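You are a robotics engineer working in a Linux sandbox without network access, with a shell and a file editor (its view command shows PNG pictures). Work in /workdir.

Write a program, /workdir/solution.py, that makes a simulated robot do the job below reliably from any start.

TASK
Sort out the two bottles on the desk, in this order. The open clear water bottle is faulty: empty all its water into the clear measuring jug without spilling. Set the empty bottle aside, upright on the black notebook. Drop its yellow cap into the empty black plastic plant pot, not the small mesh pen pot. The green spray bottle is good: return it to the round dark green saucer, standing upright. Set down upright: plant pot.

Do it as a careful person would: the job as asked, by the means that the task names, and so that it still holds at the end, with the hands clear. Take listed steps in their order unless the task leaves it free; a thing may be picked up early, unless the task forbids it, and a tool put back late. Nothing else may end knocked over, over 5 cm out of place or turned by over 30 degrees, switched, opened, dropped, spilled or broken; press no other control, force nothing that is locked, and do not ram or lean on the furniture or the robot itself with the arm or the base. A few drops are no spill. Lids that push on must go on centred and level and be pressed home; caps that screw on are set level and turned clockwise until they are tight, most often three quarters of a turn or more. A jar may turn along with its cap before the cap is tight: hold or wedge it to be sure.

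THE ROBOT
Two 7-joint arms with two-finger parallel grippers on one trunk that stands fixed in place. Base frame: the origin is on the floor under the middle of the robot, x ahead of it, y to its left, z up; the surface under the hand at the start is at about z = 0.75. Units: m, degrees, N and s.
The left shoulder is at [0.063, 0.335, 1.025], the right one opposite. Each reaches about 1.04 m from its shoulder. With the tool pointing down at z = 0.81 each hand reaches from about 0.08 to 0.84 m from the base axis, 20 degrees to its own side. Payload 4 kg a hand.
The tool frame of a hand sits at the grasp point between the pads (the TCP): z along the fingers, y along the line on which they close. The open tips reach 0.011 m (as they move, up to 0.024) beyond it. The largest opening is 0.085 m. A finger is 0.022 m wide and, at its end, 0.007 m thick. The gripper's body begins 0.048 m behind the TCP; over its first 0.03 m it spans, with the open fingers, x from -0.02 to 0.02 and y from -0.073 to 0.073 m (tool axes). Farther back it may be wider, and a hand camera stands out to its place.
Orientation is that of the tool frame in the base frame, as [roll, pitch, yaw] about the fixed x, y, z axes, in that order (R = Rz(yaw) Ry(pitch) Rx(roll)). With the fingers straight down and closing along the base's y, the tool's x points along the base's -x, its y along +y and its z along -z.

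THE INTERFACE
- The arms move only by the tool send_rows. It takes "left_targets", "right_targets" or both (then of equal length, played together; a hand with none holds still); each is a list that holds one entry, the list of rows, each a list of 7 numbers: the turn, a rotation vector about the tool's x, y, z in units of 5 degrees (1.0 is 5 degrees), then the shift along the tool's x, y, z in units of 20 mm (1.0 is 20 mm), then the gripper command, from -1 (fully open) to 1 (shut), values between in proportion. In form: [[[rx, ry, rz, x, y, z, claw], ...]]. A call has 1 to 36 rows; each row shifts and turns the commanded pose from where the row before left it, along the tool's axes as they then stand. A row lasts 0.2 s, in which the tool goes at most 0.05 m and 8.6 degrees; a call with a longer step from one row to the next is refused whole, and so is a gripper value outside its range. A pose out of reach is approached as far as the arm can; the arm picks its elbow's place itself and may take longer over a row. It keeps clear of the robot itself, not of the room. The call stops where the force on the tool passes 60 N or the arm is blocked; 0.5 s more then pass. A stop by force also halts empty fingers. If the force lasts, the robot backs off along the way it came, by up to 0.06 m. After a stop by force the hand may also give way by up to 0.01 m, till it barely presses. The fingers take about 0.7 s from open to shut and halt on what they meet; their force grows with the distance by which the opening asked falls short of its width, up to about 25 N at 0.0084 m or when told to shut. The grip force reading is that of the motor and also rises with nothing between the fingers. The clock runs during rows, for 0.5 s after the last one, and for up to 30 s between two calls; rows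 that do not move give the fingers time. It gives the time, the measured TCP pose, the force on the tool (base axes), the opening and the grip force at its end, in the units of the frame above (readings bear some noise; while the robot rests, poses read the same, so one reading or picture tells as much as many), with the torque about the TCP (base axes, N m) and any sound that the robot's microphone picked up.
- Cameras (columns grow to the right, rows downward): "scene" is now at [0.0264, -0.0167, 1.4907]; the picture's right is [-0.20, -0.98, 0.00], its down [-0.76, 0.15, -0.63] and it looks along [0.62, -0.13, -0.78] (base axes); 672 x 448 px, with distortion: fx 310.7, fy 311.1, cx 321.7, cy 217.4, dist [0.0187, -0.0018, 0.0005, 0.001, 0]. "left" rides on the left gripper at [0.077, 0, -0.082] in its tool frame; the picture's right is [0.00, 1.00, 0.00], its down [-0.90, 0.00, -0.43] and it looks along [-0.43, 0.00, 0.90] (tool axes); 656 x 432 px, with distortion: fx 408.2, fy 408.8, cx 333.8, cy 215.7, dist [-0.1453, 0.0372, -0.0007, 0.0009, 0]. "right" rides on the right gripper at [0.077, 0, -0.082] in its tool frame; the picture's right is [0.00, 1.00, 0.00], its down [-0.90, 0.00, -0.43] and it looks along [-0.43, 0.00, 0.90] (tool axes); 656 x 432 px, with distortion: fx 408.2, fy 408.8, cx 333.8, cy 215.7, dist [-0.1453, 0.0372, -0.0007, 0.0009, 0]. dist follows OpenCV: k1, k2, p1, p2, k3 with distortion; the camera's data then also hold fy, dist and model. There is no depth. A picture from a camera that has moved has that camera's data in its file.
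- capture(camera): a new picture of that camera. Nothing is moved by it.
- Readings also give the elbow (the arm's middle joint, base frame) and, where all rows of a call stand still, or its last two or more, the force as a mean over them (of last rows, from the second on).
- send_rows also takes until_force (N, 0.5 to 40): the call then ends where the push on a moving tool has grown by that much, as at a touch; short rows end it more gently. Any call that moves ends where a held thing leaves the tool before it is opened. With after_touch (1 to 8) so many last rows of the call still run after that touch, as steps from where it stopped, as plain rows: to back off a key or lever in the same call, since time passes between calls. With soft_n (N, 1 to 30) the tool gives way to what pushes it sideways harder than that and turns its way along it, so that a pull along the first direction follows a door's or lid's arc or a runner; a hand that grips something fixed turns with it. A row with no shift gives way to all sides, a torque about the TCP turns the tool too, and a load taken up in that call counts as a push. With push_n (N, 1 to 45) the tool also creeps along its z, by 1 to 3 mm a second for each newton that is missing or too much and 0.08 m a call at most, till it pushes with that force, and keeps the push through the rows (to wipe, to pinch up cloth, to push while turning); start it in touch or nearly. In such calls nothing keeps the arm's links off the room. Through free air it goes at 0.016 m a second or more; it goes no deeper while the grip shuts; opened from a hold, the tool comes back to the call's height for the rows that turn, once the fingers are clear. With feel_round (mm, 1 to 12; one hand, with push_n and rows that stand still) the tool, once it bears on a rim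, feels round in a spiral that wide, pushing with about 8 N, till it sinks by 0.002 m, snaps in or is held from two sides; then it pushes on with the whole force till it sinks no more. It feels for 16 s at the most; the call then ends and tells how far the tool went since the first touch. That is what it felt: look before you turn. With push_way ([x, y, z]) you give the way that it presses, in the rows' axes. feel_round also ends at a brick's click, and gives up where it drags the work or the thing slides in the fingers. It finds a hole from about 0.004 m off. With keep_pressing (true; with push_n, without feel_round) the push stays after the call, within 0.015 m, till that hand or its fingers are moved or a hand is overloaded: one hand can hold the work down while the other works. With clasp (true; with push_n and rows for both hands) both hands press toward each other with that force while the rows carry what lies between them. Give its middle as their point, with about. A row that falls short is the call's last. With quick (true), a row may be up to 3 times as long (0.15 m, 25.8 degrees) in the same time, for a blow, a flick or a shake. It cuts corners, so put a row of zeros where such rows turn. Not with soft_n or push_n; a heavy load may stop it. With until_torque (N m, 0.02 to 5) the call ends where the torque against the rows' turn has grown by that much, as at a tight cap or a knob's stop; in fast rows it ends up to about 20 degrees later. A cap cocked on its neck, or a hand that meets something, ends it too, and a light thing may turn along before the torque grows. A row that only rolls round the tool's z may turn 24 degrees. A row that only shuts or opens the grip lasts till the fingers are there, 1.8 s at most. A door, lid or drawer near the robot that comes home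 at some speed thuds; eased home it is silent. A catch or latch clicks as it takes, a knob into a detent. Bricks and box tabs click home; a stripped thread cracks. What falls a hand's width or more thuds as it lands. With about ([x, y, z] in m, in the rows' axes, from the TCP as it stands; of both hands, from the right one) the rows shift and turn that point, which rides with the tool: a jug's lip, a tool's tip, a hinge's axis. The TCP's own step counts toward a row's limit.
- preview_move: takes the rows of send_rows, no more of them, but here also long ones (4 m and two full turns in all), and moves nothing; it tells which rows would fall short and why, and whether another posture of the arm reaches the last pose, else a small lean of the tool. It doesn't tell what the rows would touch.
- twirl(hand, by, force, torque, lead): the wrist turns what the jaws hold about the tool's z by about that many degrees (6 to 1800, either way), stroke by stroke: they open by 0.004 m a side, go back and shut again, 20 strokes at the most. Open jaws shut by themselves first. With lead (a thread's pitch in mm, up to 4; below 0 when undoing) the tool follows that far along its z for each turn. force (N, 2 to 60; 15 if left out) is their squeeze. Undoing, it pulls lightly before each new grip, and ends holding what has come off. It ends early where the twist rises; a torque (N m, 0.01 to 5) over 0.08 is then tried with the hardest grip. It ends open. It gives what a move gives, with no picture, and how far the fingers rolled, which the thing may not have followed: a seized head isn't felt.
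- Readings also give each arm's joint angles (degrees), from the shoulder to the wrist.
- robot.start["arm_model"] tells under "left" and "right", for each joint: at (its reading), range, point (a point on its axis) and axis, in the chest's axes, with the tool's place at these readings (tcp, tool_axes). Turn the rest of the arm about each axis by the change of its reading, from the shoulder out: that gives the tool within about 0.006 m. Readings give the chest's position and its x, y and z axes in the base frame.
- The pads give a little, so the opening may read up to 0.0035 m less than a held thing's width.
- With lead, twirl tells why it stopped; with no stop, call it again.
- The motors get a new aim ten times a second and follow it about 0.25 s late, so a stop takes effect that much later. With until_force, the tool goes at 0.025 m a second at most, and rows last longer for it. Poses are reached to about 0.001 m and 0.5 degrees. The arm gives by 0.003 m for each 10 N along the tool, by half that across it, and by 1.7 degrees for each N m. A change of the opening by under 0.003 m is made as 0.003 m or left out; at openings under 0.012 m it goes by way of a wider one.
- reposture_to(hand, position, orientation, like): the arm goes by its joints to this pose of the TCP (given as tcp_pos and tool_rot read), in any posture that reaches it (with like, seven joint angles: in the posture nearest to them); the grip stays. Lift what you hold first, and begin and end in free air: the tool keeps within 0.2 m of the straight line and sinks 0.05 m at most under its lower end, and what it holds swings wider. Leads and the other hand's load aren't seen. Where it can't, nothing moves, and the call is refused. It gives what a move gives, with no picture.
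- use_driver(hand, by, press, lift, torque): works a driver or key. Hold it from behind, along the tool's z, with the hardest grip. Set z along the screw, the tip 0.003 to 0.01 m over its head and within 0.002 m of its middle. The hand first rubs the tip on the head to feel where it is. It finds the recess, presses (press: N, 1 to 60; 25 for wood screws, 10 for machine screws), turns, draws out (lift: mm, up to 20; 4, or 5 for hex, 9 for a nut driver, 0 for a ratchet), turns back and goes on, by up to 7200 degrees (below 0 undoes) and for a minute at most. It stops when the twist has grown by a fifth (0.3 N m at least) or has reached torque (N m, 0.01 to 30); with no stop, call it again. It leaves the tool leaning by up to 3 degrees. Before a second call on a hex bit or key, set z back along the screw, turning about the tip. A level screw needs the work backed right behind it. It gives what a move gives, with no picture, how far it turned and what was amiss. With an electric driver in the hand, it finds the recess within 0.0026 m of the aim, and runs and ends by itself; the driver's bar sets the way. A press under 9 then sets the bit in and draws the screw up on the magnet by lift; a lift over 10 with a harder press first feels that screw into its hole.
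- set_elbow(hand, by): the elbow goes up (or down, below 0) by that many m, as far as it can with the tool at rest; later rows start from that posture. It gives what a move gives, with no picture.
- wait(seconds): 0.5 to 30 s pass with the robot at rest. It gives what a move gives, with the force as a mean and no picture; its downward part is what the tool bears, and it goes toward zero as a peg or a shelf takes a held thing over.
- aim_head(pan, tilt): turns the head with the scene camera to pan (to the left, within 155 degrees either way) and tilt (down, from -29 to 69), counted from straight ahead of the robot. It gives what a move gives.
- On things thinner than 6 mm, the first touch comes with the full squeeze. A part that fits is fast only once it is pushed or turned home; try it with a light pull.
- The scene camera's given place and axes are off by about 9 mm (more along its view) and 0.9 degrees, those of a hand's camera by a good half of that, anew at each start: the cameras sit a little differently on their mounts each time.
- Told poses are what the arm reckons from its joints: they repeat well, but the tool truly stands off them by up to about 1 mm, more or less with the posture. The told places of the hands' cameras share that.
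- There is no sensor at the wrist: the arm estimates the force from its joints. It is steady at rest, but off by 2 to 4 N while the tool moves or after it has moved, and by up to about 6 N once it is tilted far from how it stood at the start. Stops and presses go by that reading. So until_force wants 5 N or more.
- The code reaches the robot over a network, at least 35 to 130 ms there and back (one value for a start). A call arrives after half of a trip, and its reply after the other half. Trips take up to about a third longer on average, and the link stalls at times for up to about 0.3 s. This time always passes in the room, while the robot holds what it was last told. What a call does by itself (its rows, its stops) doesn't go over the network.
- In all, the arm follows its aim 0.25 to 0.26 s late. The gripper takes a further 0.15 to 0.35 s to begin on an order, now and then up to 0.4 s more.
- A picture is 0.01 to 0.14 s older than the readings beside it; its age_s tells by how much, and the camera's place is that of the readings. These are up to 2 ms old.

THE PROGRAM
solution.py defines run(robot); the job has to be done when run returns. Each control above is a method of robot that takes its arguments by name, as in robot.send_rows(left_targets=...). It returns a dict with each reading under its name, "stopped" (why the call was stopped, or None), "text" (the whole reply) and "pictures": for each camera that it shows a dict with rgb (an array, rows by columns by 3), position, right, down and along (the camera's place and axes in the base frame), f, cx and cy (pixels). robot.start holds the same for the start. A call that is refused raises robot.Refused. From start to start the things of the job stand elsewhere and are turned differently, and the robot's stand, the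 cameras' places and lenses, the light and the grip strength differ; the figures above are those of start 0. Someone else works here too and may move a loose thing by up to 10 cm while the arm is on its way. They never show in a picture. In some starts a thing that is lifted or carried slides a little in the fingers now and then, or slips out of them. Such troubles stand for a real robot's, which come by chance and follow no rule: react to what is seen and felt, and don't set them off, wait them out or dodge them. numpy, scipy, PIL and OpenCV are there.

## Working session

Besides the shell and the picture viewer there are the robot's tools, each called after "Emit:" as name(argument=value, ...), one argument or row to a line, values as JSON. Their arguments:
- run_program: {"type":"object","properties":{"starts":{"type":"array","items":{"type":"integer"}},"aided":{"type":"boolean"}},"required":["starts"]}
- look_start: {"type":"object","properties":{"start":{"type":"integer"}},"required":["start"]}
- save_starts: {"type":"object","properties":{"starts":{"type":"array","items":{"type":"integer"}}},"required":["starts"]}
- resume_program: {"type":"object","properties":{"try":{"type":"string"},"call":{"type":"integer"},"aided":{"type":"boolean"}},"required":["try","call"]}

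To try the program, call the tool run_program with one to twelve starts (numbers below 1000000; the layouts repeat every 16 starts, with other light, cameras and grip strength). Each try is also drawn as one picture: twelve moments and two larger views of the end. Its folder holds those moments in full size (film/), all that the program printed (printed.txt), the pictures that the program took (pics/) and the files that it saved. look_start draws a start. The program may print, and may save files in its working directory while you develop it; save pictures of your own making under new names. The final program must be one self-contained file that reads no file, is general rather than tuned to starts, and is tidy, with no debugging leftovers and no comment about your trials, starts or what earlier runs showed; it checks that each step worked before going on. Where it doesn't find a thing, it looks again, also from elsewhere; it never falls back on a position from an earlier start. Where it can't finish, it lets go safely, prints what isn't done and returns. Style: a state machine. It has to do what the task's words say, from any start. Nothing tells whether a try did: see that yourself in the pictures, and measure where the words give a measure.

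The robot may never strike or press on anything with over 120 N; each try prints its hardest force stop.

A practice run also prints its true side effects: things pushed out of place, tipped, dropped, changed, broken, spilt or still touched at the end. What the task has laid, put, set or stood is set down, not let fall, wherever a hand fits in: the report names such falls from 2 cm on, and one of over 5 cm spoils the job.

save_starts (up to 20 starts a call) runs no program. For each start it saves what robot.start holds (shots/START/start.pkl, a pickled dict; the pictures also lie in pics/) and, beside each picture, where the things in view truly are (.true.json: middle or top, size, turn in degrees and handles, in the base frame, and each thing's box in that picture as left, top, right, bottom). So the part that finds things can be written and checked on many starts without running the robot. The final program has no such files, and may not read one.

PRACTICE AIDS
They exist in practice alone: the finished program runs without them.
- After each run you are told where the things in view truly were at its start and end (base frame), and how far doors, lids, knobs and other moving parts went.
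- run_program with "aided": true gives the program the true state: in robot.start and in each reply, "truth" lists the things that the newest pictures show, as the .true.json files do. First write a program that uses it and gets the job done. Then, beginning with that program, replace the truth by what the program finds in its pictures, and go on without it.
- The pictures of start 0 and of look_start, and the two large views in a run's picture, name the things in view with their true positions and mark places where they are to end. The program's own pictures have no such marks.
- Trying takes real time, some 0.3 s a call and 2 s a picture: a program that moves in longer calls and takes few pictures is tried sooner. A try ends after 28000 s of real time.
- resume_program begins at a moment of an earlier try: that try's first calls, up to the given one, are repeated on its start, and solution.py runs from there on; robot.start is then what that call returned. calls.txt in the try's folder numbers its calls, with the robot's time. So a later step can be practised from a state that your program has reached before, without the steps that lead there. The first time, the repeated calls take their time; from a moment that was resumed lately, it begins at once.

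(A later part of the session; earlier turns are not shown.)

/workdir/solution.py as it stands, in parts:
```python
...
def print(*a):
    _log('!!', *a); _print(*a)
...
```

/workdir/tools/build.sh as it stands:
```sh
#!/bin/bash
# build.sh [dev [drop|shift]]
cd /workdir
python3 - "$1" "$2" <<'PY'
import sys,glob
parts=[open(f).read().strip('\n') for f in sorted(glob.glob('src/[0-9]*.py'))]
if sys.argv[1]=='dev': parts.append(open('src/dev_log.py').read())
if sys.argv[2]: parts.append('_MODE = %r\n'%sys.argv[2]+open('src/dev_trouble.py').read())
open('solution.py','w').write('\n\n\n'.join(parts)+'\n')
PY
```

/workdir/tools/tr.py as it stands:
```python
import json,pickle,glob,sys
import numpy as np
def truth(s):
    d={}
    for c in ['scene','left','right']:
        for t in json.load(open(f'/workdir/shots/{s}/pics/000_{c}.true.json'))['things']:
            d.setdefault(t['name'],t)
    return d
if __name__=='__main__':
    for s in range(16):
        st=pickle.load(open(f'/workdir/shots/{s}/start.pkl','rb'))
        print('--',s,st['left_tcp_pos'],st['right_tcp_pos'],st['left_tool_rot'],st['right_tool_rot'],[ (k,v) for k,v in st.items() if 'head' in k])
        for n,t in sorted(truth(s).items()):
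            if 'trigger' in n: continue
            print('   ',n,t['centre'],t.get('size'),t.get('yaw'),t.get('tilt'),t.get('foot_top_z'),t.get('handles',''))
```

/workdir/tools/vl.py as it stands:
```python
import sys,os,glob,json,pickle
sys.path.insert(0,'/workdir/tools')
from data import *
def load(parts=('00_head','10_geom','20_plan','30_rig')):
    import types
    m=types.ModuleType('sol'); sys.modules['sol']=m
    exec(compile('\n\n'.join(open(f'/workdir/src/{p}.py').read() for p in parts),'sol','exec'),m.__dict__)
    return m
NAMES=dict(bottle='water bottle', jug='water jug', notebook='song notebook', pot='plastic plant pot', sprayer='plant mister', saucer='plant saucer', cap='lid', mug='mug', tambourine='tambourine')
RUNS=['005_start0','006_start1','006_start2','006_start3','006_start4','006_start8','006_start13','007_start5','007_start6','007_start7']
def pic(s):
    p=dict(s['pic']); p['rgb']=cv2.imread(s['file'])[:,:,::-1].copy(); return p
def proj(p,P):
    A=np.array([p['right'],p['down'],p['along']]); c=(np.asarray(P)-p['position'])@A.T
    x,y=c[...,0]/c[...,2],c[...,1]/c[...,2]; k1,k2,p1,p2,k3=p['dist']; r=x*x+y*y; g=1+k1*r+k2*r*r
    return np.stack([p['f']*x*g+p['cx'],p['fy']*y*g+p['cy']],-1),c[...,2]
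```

```bash
cd /workdir; for s in 12 0 5 2 8 14; do echo "-- $s"; grep -E "CHANGE (lid|plastic)|TEST PUT|  plan |cap_in_pot|!!" runs/023_start$s/log.txt | grep -v inhand | cut -c1-130; done
```

```text
-- 12
  plan [(0, 90), (0, 90), ((0, 90), 0), -40] ease 1.00
  plan [(-105, 66), (-105, 66), ((-105, 66), 0), -140] ease 0.31
!! TEST PUT [0.555 0.332 0.75 ] [0.503 0.273 0.75 ]
!! drop_cap: TEST PUT
  CHANGE lid [0.62, 0.37, 0.756] -> [0.555, 0.331, 0.756] tilt 0 yaw 163.0 
  plan [(-105, 66), (-105, 66), ((-105, 66), 0), -140] ease 0.31
  plan [(-90, 42), (-90, 42), ((-90, 42), 0), -140] ease 0.92
!! TEST PUT [0.492 0.35  0.75 ] [0.503 0.272 0.75 ]
!! drop_cap: TEST PUT
  CHANGE lid [0.555, 0.331, 0.756] -> [0.492, 0.349, 0.756] tilt 0 yaw 175.0 
  plan [(-75, 42), (-75, 42), ((-75, 42), 0), -120] ease 0.81
  CHANGE lid [0.507, 0.278, 0.853] -> [0.516, 0.296, 0.76] tilt 0 yaw 130.0 
  cap_in_pot True []
-- 0
  plan [(-45, 78), (-45, 78), ((-45, 78), 0), -80] ease 1.00
  plan [(-60, 66), (-60, 66), ((-60, 66), 0), -80] ease 0.31
!! TEST PUT [0.506 0.382 0.75 ] [0.555 0.331 0.75 ]
!! drop_cap: TEST PUT
  CHANGE lid [0.57, 0.47, 0.756] -> [0.507, 0.377, 0.756] tilt 0 yaw -105.0 
  plan [(-45, 66), (-45, 66), ((-45, 66), 0), -100] ease 0.31
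  plan [(-90, 66), (-90, 66), ((-90, 66), 0), -140] ease 0.31
!! TEST PUT [0.576 0.406 0.75 ] [0.555 0.332 0.75 ]
!! drop_cap: TEST PUT
  CHANGE lid [0.507, 0.377, 0.756] -> [0.581, 0.405, 0.756] tilt 0 yaw -150.0 
  plan [(-90, 54), (-90, 54), ((-90, 54), 0), -140] ease 0.53
  CHANGE lid [0.558, 0.334, 0.855] -> [0.567, 0.345, 0.76] tilt 0 yaw 159.0 
  cap_in_pot True []
-- 5
  plan [(15, 90), (15, 90), ((15, 90), 0), 40] ease 1.00
!! take_cap: the left hand was stopped: stopped in row 5 (left hand): the held thing left the tool; the commanded pose is now the 
  CHANGE lid [0.57, 0.47, 0.756] -> [0.566, 0.471, 0.756] tilt 0 yaw -86.0 
  plan [(0, 90), (0, 90), ((0, 90), 0), 20] ease 1.00
  plan [(-135, 66), (-135, 66), ((-135, 66), 0), -160] ease 0.31
!! TEST PUT [0.514 0.413 0.75 ] [0.47  0.357 0.75 ]
!! drop_cap: TEST PUT
  CHANGE lid [0.566, 0.471, 0.756] -> [0.514, 0.409, 0.756] tilt 0 yaw 142.0 
  plan [(-120, 66), (-120, 66), ((-120, 66), 0), -160] ease 0.31
  CHANGE plastic plant pot [0.469, 0.356, 0.81] -> [0.494, 0.29, 0.81] tilt 0 yaw 106.0 
  CHANGE plastic plant pot [0.494, 0.29, 0.81] -> [0.499, 0.277, 0.81] tilt 0 yaw 106.0 
!! take_cap: the pot has moved
  plan [(-150, 78), (-150, 78), ((-150, 78), 0), -160] ease 0.98
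  plan [(-45, 42), (-45, 42), ((-45, 42), 0), -180] ease 0.88
!! TEST PUT [0.449 0.333 0.75 ] [0.499 0.276 0.75 ]
!! drop_cap: TEST PUT
  CHANGE lid [0.514, 0.409, 0.756] -> [0.451, 0.326, 0.756] tilt 0 yaw -117.0 
  plan [(-45, 42), (-45, 42), ((-45, 42), 0), -160] ease 0.74
  CHANGE lid [0.505, 0.279, 0.854] -> [0.523, 0.287, 0.76] tilt 0 yaw 124.0 
  cap_in_pot True []
-- 2
  plan [(-15, 90), (-15, 90), ((-15, 90), 0), 0] ease 1.00
  plan [(-105, 66), (-105, 66), ((-105, 66), 0), -140] ease 0.31
!! TEST PUT [0.515 0.398 0.75 ] [0.497 0.329 0.75 ]
!! drop_cap: TEST PUT
  CHANGE lid [0.62, 0.42, 0.756] -> [0.517, 0.39, 0.756] tilt 0 yaw 173.0 
  plan [(-105, 66), (-105, 66), ((-105, 66), 0), -140] ease 0.31
  plan [(-60, 42), (-60, 42), ((-60, 42), 0), -120] ease 1.00
!! TEST PUT [0.454 0.396 0.75 ] [0.497 0.33  0.75 ]
!! drop_cap: TEST PUT
  CHANGE lid [0.517, 0.39, 0.756] -> [0.459, 0.39, 0.756] tilt 0 yaw -137.0 
  plan [(-60, 42), (-60, 42), ((-60, 42), 0), -120] ease 0.74
  CHANGE lid [0.5, 0.335, 0.855] -> [0.506, 0.352, 0.76] tilt 0 yaw 154.0 
  cap_in_pot True []
-- 8
  plan [(-45, 90), (-45, 90), ((-45, 90), 0), -80] ease 1.00
  plan [(-45, 42), (-45, 42), ((-45, 42), 0), -160] ease 0.97
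!! TEST PUT [0.511 0.311 0.75 ] [0.566 0.258 0.75 ]
!! drop_cap: TEST PUT
  CHANGE lid [0.62, 0.42, 0.756] -> [0.523, 0.305, 0.756] tilt 0 yaw -81.0 
  plan [(-45, 66), (-45, 66), ((-45, 66), 0), -100] ease 0.31
  plan [(-30, 66), (-30, 66), ((-30, 66), 0), -80] ease 0.31
!! TEST PUT [0.512 0.304 0.75 ] [0.567 0.257 0.75 ]
!! drop_cap: TEST PUT
  CHANGE lid [0.523, 0.305, 0.756] -> [0.514, 0.305, 0.756] tilt 0 yaw -66.0 
  plan [(-45, 66), (-45, 66), ((-45, 66), 0), -100] ease 0.31
  CHANGE lid [0.566, 0.258, 0.854] -> [0.57, 0.278, 0.76] tilt 0 yaw -122.0 
  cap_in_pot True []
-- 14
  plan [(-15, 90), (-15, 90), ((-15, 90), 0), -40] ease 0.83
  plan [(-135, 66), (-135, 66), ((-135, 66), 0), -180] ease 0.30
!! TEST PUT [0.464 0.385 0.75 ] [0.443 0.309 0.75 ]
!! drop_cap: TEST PUT
  CHANGE lid [0.57, 0.37, 0.756] -> [0.462, 0.379, 0.756] tilt 0 yaw 154.0 
  plan [(-105, 42), (-105, 42), ((-105, 42), 0), -160] ease 0.90
  plan [(-135, 66), (-135, 66), ((-135, 66), 0), 160] ease 0.31
!! TEST PUT [0.5   0.364 0.75 ] [0.442 0.309 0.75 ]
!! drop_cap: TEST PUT
  CHANGE lid [0.462, 0.379, 0.756] -> [0.503, 0.362, 0.756] tilt 0 yaw 124.0 
  plan [(-120, 54), (-120, 54), ((-120, 54), 0), -180] ease 0.57
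  CHANGE lid [0.449, 0.31, 0.852] -> [0.472, 0.308, 0.76] tilt 0 yaw 66.0 
  cap_in_pot True []
```

```bash
cd /workdir; export OMP_NUM_THREADS=1; awk 'length > 120 {print FILENAME": "FNR}' src/[0-9]*.py; tools/build.sh; python3 - <<'E'
import ast,re,collections
s=open('solution.py').read(); t=ast.parse(s)
names=[n.name for n in ast.walk(t) if isinstance(n,(ast.FunctionDef,ast.ClassDef))]+[x.id for n in t.body if isinstance(n,ast.Assign) for tg in n.targets for x in ast.walk(tg) if isinstance(x,ast.Name)]+[a.asname or a.name for n in t.body if isinstance(n,(ast.Import,ast.ImportFrom)) for a in n.names]
print([n for n in names if len(re.findall(r'\b'+n+r'\b',s))<2], len(s.splitlines()))
E
python3 tools/fake.py none 0 1 2 3 4 5 6 7 > /tmp/a.txt & python3 tools/fake.py none 8 9 10 11 12 13 14 15 > /tmp/b.txt; wait; cat /tmp/a.txt /tmp/b.txt | cut -c1-200
```

```text
[] 1563
0 t163 cpu12 bot (-115,25) (-150,0) 0.82 | cap (-45,78) -80 1.00 | spr (0,0,70,False) 75 1.00
1 t148 cpu14 bot (-55,25) (-150,0) 0.79 | cap (-75,90) -100 1.00 | spr (0,180,50,True) -60 1.00
2 t156 cpu14 bot (-60,25) (-75,0) 0.76 | cap (-90,90) -120 1.00 | spr (0,180,70,True) -60 1.00
3 t157 cpu13 bot (-10,25) (-75,0) 0.50 | cap (-165,90) -180 1.00 | spr (0,0,50,True) -30 1.00
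4 t154 cpu14 bot (-35,32) (-75,0) 0.95 | cap (-120,90) -160 1.00 | spr (0,180,70,False) 105 1.00
5 t154 cpu10 bot (-50,25) (-60,180) 0.91 | cap (105,90) 80 1.00 | spr (0,0,90,False) 105 1.00
6 t163 cpu10 bot (-50,25) (-75,0) 0.91 | cap (-90,90) -140 0.96 | spr (0,0,70,False) 75 1.00
7 t172 cpu10 bot (-25,25) (-165,0) 0.24 | cap (-15,90) -20 1.00 | spr (0,0,70,False) 30 1.00
8 t149 cpu10 bot (-60,25) (-105,0) 0.94 | cap (-75,90) -100 1.00 | spr (-35,0,50,True) -30 1.00
9 t151 cpu10 bot (-60,25) (-90,0) 0.96 | cap (-45,90) -60 1.00 | spr (0,180,50,True) -75 1.00
10 t154 cpu15 bot (-30,25) (-60,0) 0.72 | cap (-120,66) -180 0.86 | spr (-24,0,50,True) 0 1.00
11 t158 cpu10 bot (-35,25) (-135,180) 0.89 | cap (-90,90) -120 1.00 | spr (0,180,50,False) 15 1.00
12 t147 cpu10 bot (-50,25) (-120,180) 0.91 | cap (-30,90) -60 1.00 | spr (0,180,50,True) -60 1.00
13 t154 cpu11 bot (-70,25) (-60,180) 0.86 | cap (-105,78) 0 1.00 | spr (0,0,70,False) 60 1.00
14 t163 cpu10 bot (-50,25) (-90,0) 0.93 | cap (-15,90) -40 0.85 | spr (0,180,70,False) 0 1.00
15 t155 cpu10 bot (5,25) (-75,0) 0.96 | cap (-15,90) -20 1.00 | spr (0,180,50,True) -45 1.00
```

Emit:
run_program(
  starts=[136,137,138,139,140,141,142,143,144,145,146,147],
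)

```text
start 136: the program ran to its end; ended at 249 s after 153 calls; force stops 0; side effects: none; picture: runs/024_start136/film.png
truly, at the start (base frame, m): water bottle middle [0.557, -0.32, 0.856], turned 31.0 degrees; water jug middle [0.527, 0.017, 0.822], turned 174.0 degrees; song notebook middle [0.779, 0.199, 0.756], turned -90.0 degrees; lid middle [0.62, 0.42, 0.756], turned -90.0 degrees; plastic plant pot middle [0.566, 0.257, 0.81], turned 82.0 degrees; plant mister middle [0.866, -0.346, 0.862], turned 80.0 degrees; plant saucer middle [0.51, -0.603, 0.76], turned 101.0 degrees
truly, at the end (base frame, m): water bottle middle [0.777, 0.201, 0.869], turned 31.0 degrees; water jug middle [0.527, 0.017, 0.822], turned 174.0 degrees; song notebook middle [0.779, 0.199, 0.756], turned -90.0 degrees; plastic plant pot middle [0.566, 0.257, 0.81], turned 82.0 degrees; plant mister middle [0.505, -0.606, 0.867], turned 60.0 degrees; plant saucer middle [0.51, -0.603, 0.76], turned 101.0 degrees; plant mister trigger middle [0.49, -0.633, 0.935], turned to -0.0 degrees (shut 0.0, open 20.0)
truly, parts that move: plant mister trigger turns from 0 (shut) to 20 (open) degrees: -0 at the start, -0 to -0 on the way, -0 at the end; b three piano key turns from 0 (shut) to 2 (open) degrees: -0 at the start, -0 to -0 on the way, -0 at the end; a three piano key turns from 0 (shut) to 2 (open) degrees: -0 at the start, -0 to -0 on the way, -0 at the end; c four piano key turns from 0 (shut) to 2 (open) degrees: -0 at the start, -0 to -0 on the way, -0 at the end; g three piano key turns from 0 (shut) to 2 (open) degrees: -0 at the start, -0 to -0 on the way, -0 at the end; d four piano key turns from 0 (shut) to 2 (open) degrees: -0 at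 the start, -0 to -0 on the way, -0 at the end; f three piano key turns from 0 (shut) to 2 (open) degrees: -0 at the start, -0 to -0 on the way, -0 at the end; e four piano key turns from 0 (shut) to 2 (open) degrees: -0 at the start, -0 to -0 on the way, -0 at the end

start 137: the program ran to its end; ended at 253 s after 152 calls; force stops 0; side effects: none; picture: runs/024_start137/film.png
truly, at the start (base frame, m): water bottle middle [0.525, -0.321, 0.856], turned 135.0 degrees; water jug middle [0.579, 0.047, 0.822], turned 38.0 degrees; song notebook middle [0.86, 0.23, 0.756], turned -10.0 degrees; lid middle [0.67, 0.42, 0.756], turned -90.0 degrees; plastic plant pot middle [0.598, 0.239, 0.81], turned -104.0 degrees; plant mister middle [0.858, -0.328, 0.862], turned -173.0 degrees; plant saucer middle [0.591, -0.53, 0.76], turned -15.0 degrees
truly, at the end (base frame, m): water bottle middle [0.864, 0.239, 0.869], turned 166.0 degrees; water jug middle [0.579, 0.047, 0.822], turned 38.0 degrees; song notebook middle [0.86, 0.23, 0.756], turned -10.0 degrees; plastic plant pot middle [0.598, 0.239, 0.81], turned -104.0 degrees; plant mister middle [0.6, -0.524, 0.867], turned -165.0 degrees; plant saucer middle [0.591, -0.53, 0.76], turned -15.0 degrees; plant mister trigger middle [0.629, -0.516, 0.935], turned to -0.0 degrees (shut 0.0, open 20.0)
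truly, parts that move: plant mister trigger turns from 0 (shut) to 20 (open) degrees: -0 at the start, -0 to -0 on the way, -0 at the end; g three piano key turns from 0 (shut) to 2 (open) degrees: -0 at the start, -0 to -0 on the way, -0 at the end; a three piano key turns from 0 (shut) to 2 (open) degrees: -0 at the start, -0 to -0 on the way, -0 at the end; f three piano key turns from 0 (shut) to 2 (open) degrees: -0 at the start, -0 to -0 on the way, -0 at the end; b three piano key turns from 0 (shut) to 2 (open) degrees: -0 at the start, -0 to -0 on the way, -0 at the end; e three piano key turns from 0 (shut) to 2 (open) degrees: -0 at the start, -0 to -0 on the way, -0 at the end; c four piano key turns from 0 (shut) to 2 (open) degrees: -0 at the start, -0 to -0 on the way, -0 at the end; d three piano key turns from 0 (shut) to 2 (open) degrees: -0 at the start, -0 to -0 on the way, -0 at the end

start 138: the program ran to its end; ended at 296 s after 161 calls; force stops 0; side effects: none; picture: runs/024_start138/film.png
truly, at the start (base frame, m): water bottle middle [0.468, -0.079, 0.856], turned -139.0 degrees; water jug middle [0.516, 0.173, 0.822], turned 23.0 degrees; song notebook middle [0.76, 0.23, 0.756], turned -10.0 degrees; lid middle [0.57, 0.42, 0.756], turned -90.0 degrees; plastic plant pot middle [0.457, 0.4, 0.81], turned -78.0 degrees; plant mister middle [0.764, -0.422, 0.862], turned 84.0 degrees; plant saucer middle [0.478, -0.378, 0.76], turned -104.0 degrees
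truly, at the end (base frame, m): water bottle middle [0.766, 0.235, 0.869], turned -64.0 degrees; water jug middle [0.516, 0.173, 0.822], turned 23.0 degrees; song notebook middle [0.76, 0.23, 0.756], turned -10.0 degrees; lid middle [0.484, 0.402, 0.76], turned -158.0 degrees; plastic plant pot middle [0.457, 0.4, 0.81], turned -78.0 degrees; plant mister middle [0.487, -0.333, 0.867], turned 78.0 degrees; plant saucer middle [0.482, -0.369, 0.759], turned -102.0 degrees; plant mister trigger middle [0.481, -0.363, 0.935], turned to -0.0 degrees (shut 0.0, open 20.0); computer mouse middle [0.75, 0.45, 0.769], turned -82.0 degrees
truly, parts that move: plant mister trigger turns from 0 (shut) to 20 (open) degrees: -0 at the start, -0 to -0 on the way, -0 at the end; a three piano key turns from 0 (shut) to 2 (open) degrees: -0 at the start, -0 to -0 on the way, -0 at the end; g three piano key turns from 0 (shut) to 2 (open) degrees: -0 at the start, -0 to -0 on the way, -0 at the end; b three piano key turns from 0 (shut) to 2 (open) degrees: -0 at the start, -0 to -0 on the way, -0 at the end; f three piano key turns from 0 (shut) to 2 (open) degrees: -0 at the start, -0 to -0 on the way, -0 at the end; c four piano key turns from 0 (shut) to 2 (open) degrees: -0 at the start, -0 to -0 on the way, -0 at the end; e three piano key turns from 0 (shut) to 2 (open) degrees: -0 at the start, -0 to -0 on the way, -0 at the end; d four piano key turns from 0 (shut) to 2 (open) degrees: -0 at the start, -0 to -0 on the way, -0 at the end

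start 139: the program ran to its end; ended at 282 s after 155 calls; force stops 0; side effects: none; picture: runs/024_start139/film.png
truly, at the start (base frame, m): water bottle middle [0.703, -0.205, 0.856], turned 168.0 degrees; water jug middle [0.591, 0.076, 0.822], turned -150.0 degrees; song notebook middle [0.839, 0.303, 0.756], turned 96.0 degrees; lid middle [0.67, 0.47, 0.756], turned -90.0 degrees; plastic plant pot middle [0.568, 0.328, 0.81], turned 28.0 degrees; plant mister middle [0.884, -0.345, 0.862], turned 134.0 degrees; plant saucer middle [0.57, -0.394, 0.76], turned 74.0 degrees
truly, at the end (base frame, m): water bottle middle [0.838, 0.315, 0.869], turned -143.0 degrees; water jug middle [0.591, 0.076, 0.822], turned -150.0 degrees; song notebook middle [0.839, 0.303, 0.756], turned 96.0 degrees; lid middle [0.565, 0.327, 0.76], turned -116.0 degrees; plastic plant pot middle [0.568, 0.328, 0.81], turned 28.0 degrees; plant mister middle [0.573, -0.401, 0.867], turned 106.0 degrees; plant saucer middle [0.57, -0.394, 0.76], turned 74.0 degrees; plant mister trigger middle [0.581, -0.431, 0.935], turned to -0.0 degrees (shut 0.0, open 20.0)
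truly, parts that move: plant mister trigger turns from 0 (shut) to 20 (open) degrees: -0 at the start, -0 to -0 on the way, -0 at the end; g six piano key turns from 0 (shut) to 2 (open) degrees: -0 at the start, -0 to -0 on the way, -0 at the end; f six piano key turns from 0 (shut) to 2 (open) degrees: -0 at the start, -0 to -0 on the way, -0 at the end; a six piano key turns from 0 (shut) to 2 (open) degrees: -0 at the start, -0 to -0 on the way, -0 at the end; e six piano key turns from 0 (shut) to 2 (open) degrees: -0 at the start, -0 to -0 on the way, -0 at the end; b six piano key turns from 0 (shut) to 2 (open) degrees: -0 at the start, -0 to -0 on the way, -0 at the end; g three piano key turns from 0 (shut) to 2 (open) degrees: -0 at the start, -0 to -0 on the way, -0 at the end; f three piano key turns from 0 (shut) to 2 (open) degrees: -0 at the start, -0 to -0 on the way, -0 at the end

start 140: the program ran to its end; ended at 260 s after 155 calls; force stops 0; side effects: none; picture: runs/024_start140/film.png
truly, at the start (base frame, m): water bottle middle [0.658, -0.256, 0.856], turned -135.0 degrees; water jug middle [0.603, 0.044, 0.822], turned -121.0 degrees; song notebook middle [0.823, 0.196, 0.756], turned 7.0 degrees; lid middle [0.62, 0.37, 0.756], turned -90.0 degrees; plastic plant pot middle [0.503, 0.273, 0.81], turned -6.0 degrees; plant mister middle [0.862, -0.476, 0.862], turned -157.0 degrees; plant saucer middle [0.538, -0.564, 0.76], turned 168.0 degrees
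truly, at the end (base frame, m): water bottle middle [0.821, 0.2, 0.869], turned -134.0 degrees; water jug middle [0.603, 0.044, 0.822], turned -121.0 degrees; song notebook middle [0.823, 0.196, 0.756], turned 7.0 degrees; lid middle [0.502, 0.273, 0.76], turned -82.0 degrees; plastic plant pot middle [0.503, 0.273, 0.81], turned -6.0 degrees; plant mister middle [0.549, -0.553, 0.867], turned -135.0 degrees; plant saucer middle [0.538, -0.564, 0.76], turned 168.0 degrees; plant mister trigger middle [0.57, -0.531, 0.935], turned to -0.0 degrees (shut 0.0, open 20.0)
truly, parts that move: plant mister trigger turns from 0 (shut) to 20 (open) degrees: -0 at the start, -0 to -0 on the way, -0 at the end; b five piano key turns from 0 (shut) to 2 (open) degrees: -0 at the start, -0 to -0 on the way, -0 at the end; c six piano key turns from 0 (shut) to 2 (open) degrees: -0 at the start, -0 to -0 on the way, -0 at the end; d six piano key turns from 0 (shut) to 2 (open) degrees: -0 at the start, -0 to -0 on the way, -0 at the end; e six piano key turns from 0 (shut) to 2 (open) degrees: -0 at the start, -0 to -0 on the way, -0 at the end; f six piano key turns from 0 (shut) to 2 (open) degrees: -0 at the start, -0 to -0 on the way, -0 at the end; g six piano key turns from 0 (shut) to 2 (open) degrees: -0 at the start, -0 to -0 on the way, -0 at the end; g three piano key turns from 0 (shut) to 2 (open) degrees: -0 at the start, -0 to -0 on the way, -0 at the end

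start 141: the program ran to its end; ended at 361 s after 186 calls; force stops 0; side effects: none; picture: runs/024_start141/film.png
truly, at the start (base frame, m): water bottle middle [0.426, -0.038, 0.856], turned -119.0 degrees; water jug middle [0.536, 0.122, 0.822], turned -62.0 degrees; song notebook middle [0.734, 0.329, 0.756], turned -5.0 degrees; lid middle [0.57, 0.47, 0.756], turned -90.0 degrees; plastic plant pot middle [0.442, 0.421, 0.81], turned 171.0 degrees; plant mister middle [0.724, -0.336, 0.862], turned -22.0 degrees; plant saucer middle [0.525, -0.237, 0.76], turned -110.0 degrees
truly, at the end (base frame, m): water bottle middle [0.736, 0.338, 0.869], turned -90.0 degrees; water jug middle [0.536, 0.122, 0.822], turned -62.0 degrees; song notebook middle [0.734, 0.329, 0.756], turned -5.0 degrees; lid middle [0.442, 0.42, 0.76], turned -147.0 degrees; plastic plant pot middle [0.442, 0.421, 0.81], turned 171.0 degrees; plant mister middle [0.515, -0.231, 0.867], turned -15.0 degrees; plant saucer middle [0.525, -0.237, 0.76], turned -110.0 degrees; plant mister trigger middle [0.485, -0.223, 0.935], turned to -0.0 degrees (shut 0.0, open 20.0); tambourine middle [0.755, -0.541, 0.774], turned -90.0 degrees; computer mouse middle [0.75, 0.5, 0.769], turned -82.0 degrees
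truly, parts that move: plant mister trigger turns from 0 (shut) to 20 (open) degrees: -0 at the start, -0 to -0 on the way, -0 at the end; d five piano key turns from 0 (shut) to 2 (open) degrees: -0 at the start, -0 to -0 on the way, -0 at the end; b four piano key turns from 0 (shut) to 2 (open) degrees: -0 at the start, -0 to -0 on the way, -0 at the end; c five piano key turns from 0 (shut) to 2 (open) degrees: -0 at the start, -0 to -0 on the way, -0 at the end; e five piano key turns from 0 (shut) to 2 (open) degrees: -0 at the start, -0 to -0 on the way, -0 at the end; f five piano key turns from 0 (shut) to 2 (open) degrees: -0 at the start, -0 to -0 on the way, -0 at the end; f three piano key turns from 0 (shut) to 2 (open) degrees: -0 at the start, -0 to -0 on the way, -0 at the end; e three piano key turns from 0 (shut) to 2 (open) degrees: -0 at the start, -0 to -0 on the way, -0 at the end
take_cap: the left hand was stopped: stopped in row 6 (left hand): the held thing left the tool; the commanded pose is now the measured one

start 142: the program ran to its end; ended at 262 s after 152 calls; force stops 0; side effects: none; picture: runs/024_start142/film.png
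truly, at the start (base frame, m): water bottle middle [0.471, -0.332, 0.856], turned 76.0 degrees; water jug middle [0.507, -0.019, 0.822], turned 146.0 degrees; song notebook middle [0.74, 0.205, 0.756], turned 10.0 degrees; lid middle [0.57, 0.37, 0.756], turned -90.0 degrees; plastic plant pot middle [0.444, 0.309, 0.81], turned -93.0 degrees; plant mister middle [0.814, -0.325, 0.862], turned 135.0 degrees; plant saucer middle [0.482, -0.568, 0.76], turned -12.0 degrees
truly, at the end (base frame, m): water bottle middle [0.742, 0.21, 0.869], turned 71.0 degrees; water jug middle [0.507, -0.019, 0.822], turned 146.0 degrees; song notebook middle [0.74, 0.205, 0.756], turned 10.0 degrees; lid middle [0.444, 0.309, 0.76], turned -117.0 degrees; plastic plant pot middle [0.444, 0.309, 0.81], turned -93.0 degrees; plant mister middle [0.478, -0.574, 0.867], turned 75.0 degrees; plant saucer middle [0.482, -0.568, 0.76], turned -12.0 degrees; plant mister trigger middle [0.47, -0.603, 0.935], turned to -0.0 degrees (shut 0.0, open 20.0); tambourine middle [0.755, -0.641, 0.774], turned -90.0 degrees
truly, parts that move: plant mister trigger turns from 0 (shut) to 20 (open) degrees: -0 at the start, -0 to -0 on the way, -0 at the end; f three piano key turns from 0 (shut) to 2 (open) degrees: -0 at the start, -0 to -0 on the way, -0 at the end; g three piano key turns from 0 (shut) to 2 (open) degrees: -0 at the start, -0 to -0 on the way, -0 at the end; e three piano key turns from 0 (shut) to 2 (open) degrees: -0 at the start, -0 to -0 on the way, -0 at the end; a three piano key turns from 0 (shut) to 2 (open) degrees: -0 at the start, -0 to -0 on the way, -0 at the end; d three piano key turns from 0 (shut) to 2 (open) degrees: -0 at the start, -0 to -0 on the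 way, -0 at the end; b three piano key turns from 0 (shut) to 2 (open) degrees: -0 at the start, -0 to -0 on the way, -0 at the end; c three piano key turns from 0 (shut) to 2 (open) degrees: -0 at the start, -0 to -0 on the way, -0 at the end

start 143: the program ran to its end; ended at 262 s after 154 calls; force stops 0; side effects: none; picture: runs/024_start143/film.png
truly, at the start (base frame, m): water bottle middle [0.607, -0.075, 0.856], turned -146.0 degrees; water jug middle [0.611, 0.093, 0.822], turned 104.0 degrees; song notebook middle [0.81, 0.23, 0.756], turned -10.0 degrees; lid middle [0.62, 0.42, 0.756], turned -90.0 degrees; plastic plant pot middle [0.517, 0.279, 0.81], turned -172.0 degrees; plant mister middle [0.823, -0.38, 0.862], turned -165.0 degrees; plant saucer middle [0.572, -0.298, 0.76], turned 88.0 degrees
truly, at the end (base frame, m): water bottle middle [0.804, 0.243, 0.869], turned -165.0 degrees; water jug middle [0.611, 0.093, 0.822], turned 104.0 degrees; song notebook middle [0.81, 0.23, 0.756], turned -10.0 degrees; lid middle [0.518, 0.277, 0.76], turned -86.0 degrees; plastic plant pot middle [0.517, 0.279, 0.81], turned -171.0 degrees; plant mister middle [0.58, -0.287, 0.867], turned -150.0 degrees; plant saucer middle [0.572, -0.298, 0.76], turned 88.0 degrees; plant mister trigger middle [0.606, -0.272, 0.935], turned to -0.0 degrees (shut 0.0, open 20.0)
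truly, parts that move: plant mister trigger turns from 0 (shut) to 20 (open) degrees: -0 at the start, -0 to -0 on the way, -0 at the end; g five piano key turns from 0 (shut) to 2 (open) degrees: -0 at the start, -0 to -0 on the way, -0 at the end; f five piano key turns from 0 (shut) to 2 (open) degrees: -0 at the start, -0 to -0 on the way, -0 at the end; a five piano key turns from 0 (shut) to 2 (open) degrees: -0 at the start, -0 to -0 on the way, -0 at the end; e five piano key turns from 0 (shut) to 2 (open) degrees: -0 at the start, -0 to -0 on the way, -0 at the end; b five piano key turns from 0 (shut) to 2 (open) degrees: -0 at the start, -0 to -0 on the way, -0 at the end; g three piano key turns from 0 (shut) to 2 (open) degrees: -0 at the start, -0 to -0 on the way, -0 at the end; a three piano key turns from 0 (shut) to 2 (open) degrees: -0 at the start, -0 to -0 on the way, -0 at the end

start 144: the program ran to its end; ended at 309 s after 178 calls; force stops 0; side effects: none; picture: runs/024_start144/film.png
truly, at the start (base frame, m): water bottle middle [0.576, -0.103, 0.856], turned 54.0 degrees; water jug middle [0.526, 0.12, 0.822], turned -134.0 degrees; song notebook middle [0.76, 0.28, 0.756], turned -10.0 degrees; lid middle [0.57, 0.47, 0.756], turned -90.0 degrees; plastic plant pot middle [0.554, 0.331, 0.81], turned 122.0 degrees; plant mister middle [0.643, -0.216, 0.862], turned 16.0 degrees; plant saucer middle [0.48, -0.55, 0.76], turned -94.0 degrees; plant mister trigger middle [0.613, -0.225, 0.93], turned to -0.0 degrees (shut 0.0, open 20.0)
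truly, at the end (base frame, m): water bottle middle [0.763, 0.281, 0.869], turned 105.0 degrees; water jug middle [0.526, 0.12, 0.822], turned -134.0 degrees; song notebook middle [0.76, 0.28, 0.756], turned -10.0 degrees; lid middle [0.481, 0.352, 0.76], turned -90.0 degrees; plastic plant pot middle [0.48, 0.352, 0.81], turned 122.0 degrees; plant mister middle [0.47, -0.541, 0.867], turned -15.0 degrees; plant saucer middle [0.48, -0.55, 0.76], turned -94.0 degrees; plant mister trigger middle [0.44, -0.533, 0.935], turned to -0.0 degrees (shut 0.0, open 20.0); tambourine middle [0.755, -0.54, 0.774], turned -90.0 degrees; computer mouse middle [0.75, 0.5, 0.769], turned -82.0 degrees
truly, parts that move: plant mister trigger turns from 0 (shut) to 20 (open) degrees: -0 at the start, -0 to -0 on the way, -0 at the end; f five piano key turns from 0 (shut) to 2 (open) degrees: -0 at the start, -0 to -0 on the way, -0 at the end; e five piano key turns from 0 (shut) to 2 (open) degrees: -0 at the start, -0 to -0 on the way, -0 at the end; d five piano key turns from 0 (shut) to 2 (open) degrees: -0 at the start, -0 to -0 on the way, -0 at the end; g five piano key turns from 0 (shut) to 2 (open) degrees: -0 at the start, -0 to -0 on the way, -0 at the end; a five piano key turns from 0 (shut) to 2 (open) degrees: -0 at the start, -0 to -0 on the way, -0 at the end; b five piano key turns from 0 (shut) to 2 (open) degrees: -0 at the start, -0 to -0 on the way, -0 at the end; c six piano key turns from 0 (shut) to 2 (open) degrees: -0 at the start, -0 to -0 on the way, -0 at the end
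take_cap: the pot has moved

start 145: the program ran to its end; ended at 269 s after 156 calls; force stops 0; side effects: none; picture: runs/024_start145/film.png
truly, at the start (base frame, m): water bottle middle [0.554, -0.264, 0.856], turned -17.0 degrees; water jug middle [0.5, 0.084, 0.822], turned 83.0 degrees; song notebook middle [0.777, 0.307, 0.756], turned 26.0 degrees; lid middle [0.62, 0.47, 0.756], turned -90.0 degrees; plastic plant pot middle [0.553, 0.314, 0.81], turned -148.0 degrees; plant mister middle [0.808, -0.217, 0.862], turned -157.0 degrees; plant saucer middle [0.522, -0.545, 0.76], turned -101.0 degrees
truly, at the end (base frame, m): water bottle middle [0.779, 0.311, 0.869], turned -5.0 degrees; water jug middle [0.5, 0.084, 0.822], turned 83.0 degrees; song notebook middle [0.777, 0.307, 0.756], turned 26.0 degrees; lid middle [0.553, 0.313, 0.76], turned -129.0 degrees; plastic plant pot middle [0.553, 0.314, 0.81], turned -148.0 degrees; plant mister middle [0.532, -0.538, 0.867], turned -164.0 degrees; plant saucer middle [0.522, -0.545, 0.76], turned -101.0 degrees; plant mister trigger middle [0.562, -0.53, 0.935], turned to -0.0 degrees (shut 0.0, open 20.0)
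truly, parts that move: plant mister trigger turns from 0 (shut) to 20 (open) degrees: -0 at the start, -0 to -0 on the way, -0 at the end; g four piano key turns from 0 (shut) to 2 (open) degrees: -0 at the start, -0 to -0 on the way, -0 at the end; f four piano key turns from 0 (shut) to 2 (open) degrees: -0 at the start, -0 to -0 on the way, -0 at the end; a four piano key turns from 0 (shut) to 2 (open) degrees: -0 at the start, -0 to -0 on the way, -0 at the end; b four piano key turns from 0 (shut) to 2 (open) degrees: -0 at the start, -0 to -0 on the way, -0 at the end; e four piano key turns from 0 (shut) to 2 (open) degrees: -0 at the start, -0 to -0 on the way, -0 at the end; f three piano key turns from 0 (shut) to 2 (open) degrees: -0 at the start, -0 to -0 on the way, -0 at the end; g three piano key turns from 0 (shut) to 2 (open) degrees: -0 at the start, -0 to -0 on the way, -0 at the end

start 146: the program ran to its end; ended at 328 s after 188 calls; force stops 0; side effects: none; picture: runs/024_start146/film.png
truly, at the start (base frame, m): water bottle middle [0.532, -0.213, 0.856], turned -56.0 degrees; water jug middle [0.512, 0.091, 0.822], turned -119.0 degrees; song notebook middle [0.758, 0.217, 0.756], turned -103.0 degrees; plastic plant pot middle [0.496, 0.329, 0.81], turned -128.0 degrees; plant mister middle [0.727, -0.414, 0.862], turned -141.0 degrees; plant saucer middle [0.522, -0.594, 0.76], turned -111.0 degrees
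truly, at the end (base frame, m): water bottle middle [0.762, 0.215, 0.869], turned 54.0 degrees; water jug middle [0.512, 0.091, 0.822], turned -119.0 degrees; song notebook middle [0.758, 0.217, 0.756], turned -103.0 degrees; lid middle [0.494, 0.33, 0.76], turned -90.0 degrees; plastic plant pot middle [0.496, 0.329, 0.81], turned -128.0 degrees; plant mister middle [0.529, -0.584, 0.867], turned -150.0 degrees; plant saucer middle [0.522, -0.594, 0.76], turned -111.0 degrees; plant mister trigger middle [0.556, -0.569, 0.935], turned to -0.0 degrees (shut 0.0, open 20.0)
truly, parts that move: plant mister trigger turns from 0 (shut) to 20 (open) degrees: -0 at the start, -0 to -0 on the way, -0 at the end; a three piano key turns from 0 (shut) to 2 (open) degrees: -0 at the start, -0 to -0 on the way, -0 at the end; b three piano key turns from 0 (shut) to 2 (open) degrees: -0 at the start, -0 to -0 on the way, -0 at the end; g three piano key turns from 0 (shut) to 2 (open) degrees: -0 at the start, -0 to -0 on the way, -0 at the end; c four piano key turns from 0 (shut) to 2 (open) degrees: -0 at the start, -0 to -0 on the way, -0 at the end; f three piano key turns from 0 (shut) to 2 (open) degrees: -0 at the start, -0 to -0 on the way, -0 at the end; d four piano key turns from 0 (shut) to 2 (open) degrees: -0 at the start, -0 to -0 on the way, -0 at the end; e three piano key turns from 0 (shut) to 2 (open) degrees: -0 at the start, -0 to -0 on the way, -0 at the end
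stand_bottle: the left hand was stopped: stopped in row 4 (left hand): the held thing left the tool; the commanded pose is now the measured one

start 147: the program ran to its end; ended at 279 s after 161 calls; force stops 0; side effects: none; picture: runs/024_start147/film.png
truly, at the start (base frame, m): water bottle middle [0.659, -0.204, 0.856], turned -64.0 degrees; water jug middle [0.595, -0.038, 0.822], turned -5.0 degrees; song notebook middle [0.824, 0.277, 0.756], turned 68.0 degrees; lid middle [0.67, 0.42, 0.756], turned -90.0 degrees; plastic plant pot middle [0.544, 0.293, 0.81], turned 16.0 degrees; plant mister middle [0.764, -0.29, 0.862], turned 57.0 degrees; plant saucer middle [0.562, -0.444, 0.76], turned -179.0 degrees; plant mister trigger middle [0.748, -0.316, 0.93], turned to -0.0 degrees (shut 0.0, open 20.0)
truly, at the end (base frame, m): water bottle middle [0.818, 0.29, 0.869], turned -73.0 degrees; water jug middle [0.595, -0.038, 0.822], turned -5.0 degrees; song notebook middle [0.824, 0.277, 0.756], turned 68.0 degrees; lid middle [0.544, 0.292, 0.76], turned -127.0 degrees; plastic plant pot middle [0.544, 0.293, 0.81], turned 16.0 degrees; plant mister middle [0.559, -0.442, 0.867], turned 60.0 degrees; plant saucer middle [0.562, -0.444, 0.76], turned -179.0 degrees; plant mister trigger middle [0.544, -0.469, 0.935], turned to -0.0 degrees (shut 0.0, open 20.0)
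truly, parts that move: plant mister trigger turns from 0 (shut) to 20 (open) degrees: -0 at the start, -0 to -0 on the way, -0 at the end; b three piano key turns from 0 (shut) to 2 (open) degrees: -0 at the start, -0 to -0 on the way, -0 at the end; c four piano key turns from 0 (shut) to 2 (open) degrees: -0 at the start, -0 to -0 on the way, -0 at the end; a three piano key turns from 0 (shut) to 2 (open) degrees: -0 at the start, -0 to -0 on the way, -0 at the end; d four piano key turns from 0 (shut) to 2 (open) degrees: -0 at the start, -0 to -0 on the way, -0 at the end; g three piano key turns from 0 (shut) to 2 (open) degrees: -0 at the start, -0 to -0 on the way, -0 at the end; e four piano key turns from 0 (shut) to 2 (open) degrees: -0 at the start, -0 to -0 on the way, -0 at the end; f four piano key turns from 0 (shut) to 2 (open) degrees: -0 at the start, -0 to -0 on the way, -0 at the end
```

```bash
cd /workdir; cp solution.py old/solution_024.py; cp -r src old/src_024; cat tools/check.py; python3 tools/check.py 024 144:pot=0.48,0.352; ls view/check*
```

```text
"""check.py RUNPREFIX [start:name=x,y ...] -> view/check_N.jpg : jug before/after, bottle before/after, pot from above"""
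import sys, glob, json, os, re
import numpy as np, cv2
def truth(n):
    out = {}
    for f in glob.glob(f'shots/{n%16}/pics/*.true.json'):
        for t in json.load(open(f))['things']: out[t['name']] = np.array(t['centre'])
    return out
def proj(c, p):
    A = np.array([c['right'], c['down'], c['along']]); l = A @ (p - c['position'])
    x, y = l[:2] / l[2]; s = x*x + y*y; k = c['dist']; w = 1 + k[0]*s + k[1]*s*s
    return np.array([x*w*c['f'] + c['cx'], y*w*c['fy'] + c['cy']]), l[2]
def crop(f, c, p, r, size=250):
    u, d = proj(c, p); h = c['f'] * r / d
    M = np.array([[size/2/h, 0, size/2 - u[0]*size/2/h], [0, size/2/h, size/2 - u[1]*size/2/h]])
    im = cv2.warpAffine(cv2.imread(f), M, (size, size), flags=cv2.INTER_CUBIC)
    im = (255 * (im / 255.) ** 0.8).astype(np.uint8)
    cv2.putText(im, f.split('/')[1][4:] + ' ' + os.path.basename(f)[:-4], (3, 14), 0, 0.42, (0, 255, 255), 1)
    return im
over = {}
for a in sys.argv[2:]:
    s, r = a.split(':'); n, xy = r.split('='); over[int(s), n] = [float(v) for v in xy.split(',')]
rows = []
for run in sorted(glob.glob(f'runs/{sys.argv[1]}*')):
    n = int(run.split('start')[1]); T = truth(n)
    P = {k: T[v].copy() for k, v in dict(jug='water jug', pot='plastic plant pot', notebook='song notebook', bottle='water bottle').items()}
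    for k in P:
        if (n, k) in over: P[k][:2] = over[n, k]
    pics = [(f[:-4] + 'png', json.load(open(f))) for f in sorted(glob.glob(run + '/pics/[0-9]*.json')) if 'true' not in f]
    def aimed(p, cams, tol, near=0.7):
        return [(f, c) for f, c in pics if f.split('_')[-1][:-4] in cams and 0.1 < proj(c, p)[1] < near and np.linalg.norm(proj(c, p)[0] - (c['cx'], c['cy'])) < tol]
    blank = np.zeros((250, 250, 3), np.uint8); row = []
    jug = aimed(P['jug'] + (0, 0, 0.073), ['right'], 45)
    row += [crop(*jug[0], P['jug'] - (0, 0, 0.01), 0.1), crop(*jug[min(2, len(jug) - 1)], P['jug'] - (0, 0, 0.01), 0.1)] if jug else [blank, blank]
    b = aimed(P['bottle'], ['left'], 60, 0.45)
    row.append(crop(*b[0], P['bottle'] - (0, 0, 0.02), 0.11) if b else blank)
    b = aimed(P['notebook'] + (0, 0, 0.117), ['right'], 40)
    row.append(crop(*b[-1], P['notebook'] + (0, 0, 0.11), 0.11) if b else blank)
    top = [(f, c) for f, c in pics if 'left' in f and np.linalg.norm((c['position'] - P['pot'])[:2]) < 0.12 and c['position'][2] > 1.1 and c['along'][2] < -0.8]
    row.append(crop(*top[-1], P['pot'] - (0, 0, 0.03), 0.1) if top else blank)
    rows.append(np.hstack(row))
for i in range(0, len(rows), 4):
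    cv2.imwrite(f'view/check_{i//4}.jpg', np.vstack(rows[i:i+4]), [1, 90])
print(len(rows))
12
view/check_0.jpg
view/check_1.jpg
view/check_2.jpg
```

View /workdir/runs/024_start138/film.png

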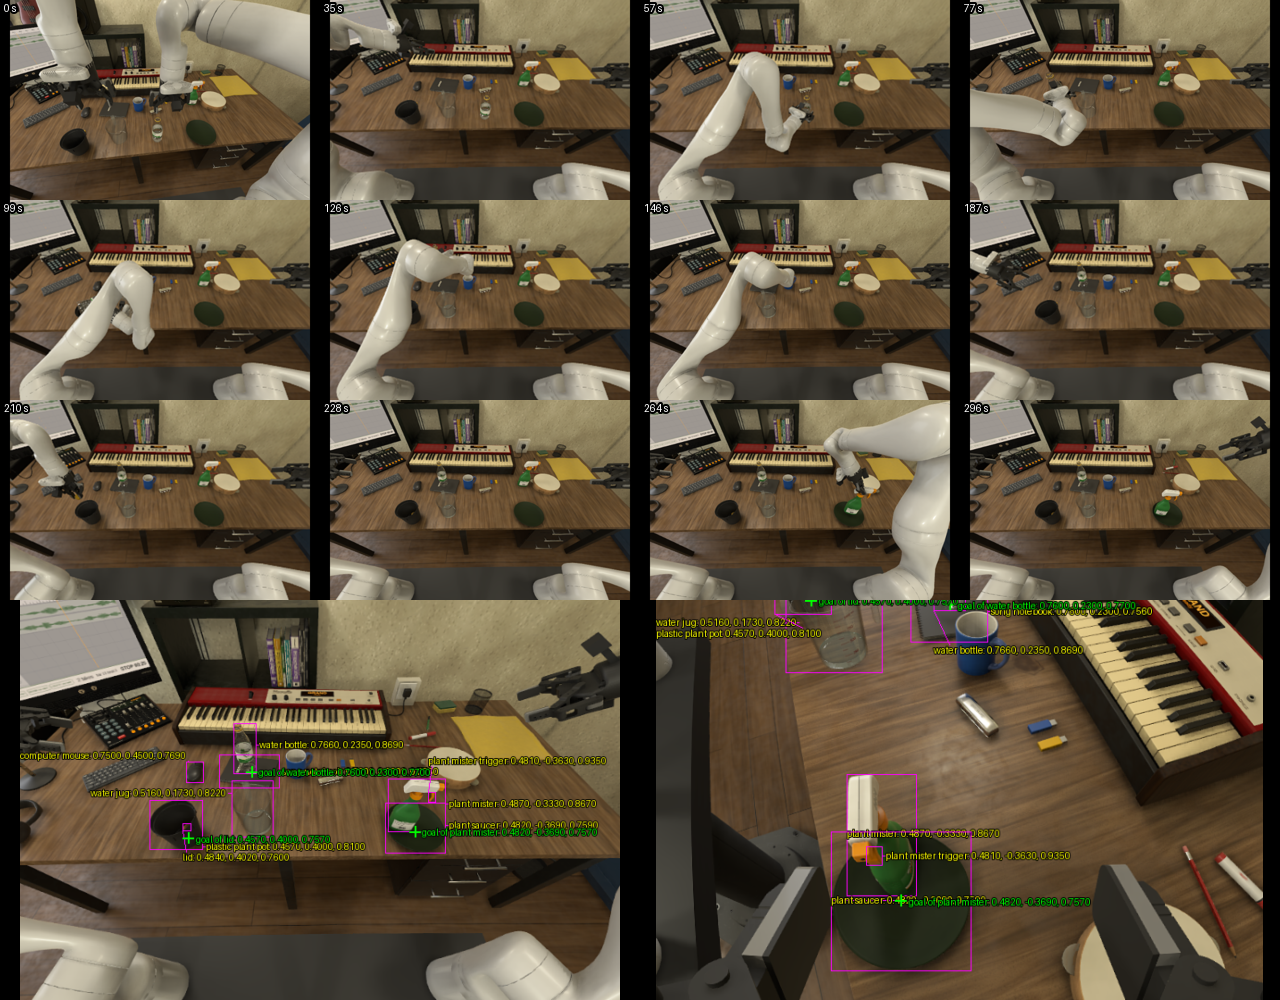

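```bash
cd /workdir; tail -32 runs/024_start138/calls.txt | cut -c1-150; python3 - <<'E'
from PIL import Image
import glob
f=sorted(glob.glob('runs/024_start138/pics/[0-9]*.png'))[-9:-3]
print(f)
o=Image.new('RGB',(672*3,448*2))
for k,x in enumerate(f):o.paste(Image.open(x),(672*(k%3),448*(k//3)))
o.save('view/t138.jpg',quality=88)
E
```

```text
130 246.4 s capture
131 246.6 s capture
132 248.8 s send_rows
133 248.9 s capture
134 249.1 s capture
135 249.2 s capture
136 250.3 s capture
137 254.4 s send_rows
138 256.2 s send_rows
139 257.8 s send_rows
140 262.8 s send_rows
141 264.0 s send_rows
142 264.1 s capture
143 264.3 s capture
144 264.4 s capture
145 267.6 s reposture_to
146 270.3 s reposture_to
147 270.4 s capture
148 273.2 s reposture_to
149 276.0 s reposture_to
150 276.2 s capture
151 276.3 s capture
152 279.3 s send_rows
153 285.1 s send_rows
154 286.6 s send_rows
155 289.0 s send_rows
156 291.5 s reposture_to
157 294.0 s reposture_to
158 295.1 s aim_head
159 295.2 s capture
160 295.4 s capture
161 295.5 s capture
['runs/024_start138/pics/165_scene.png', 'runs/024_start138/pics/166_left.png', 'runs/024_start138/pics/167_right.png', 'runs/024_start138/pics/170_left.png', 'runs/024_start138/pics/173_right.png', 'runs/024_start138/pics/174_scene.png']
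```

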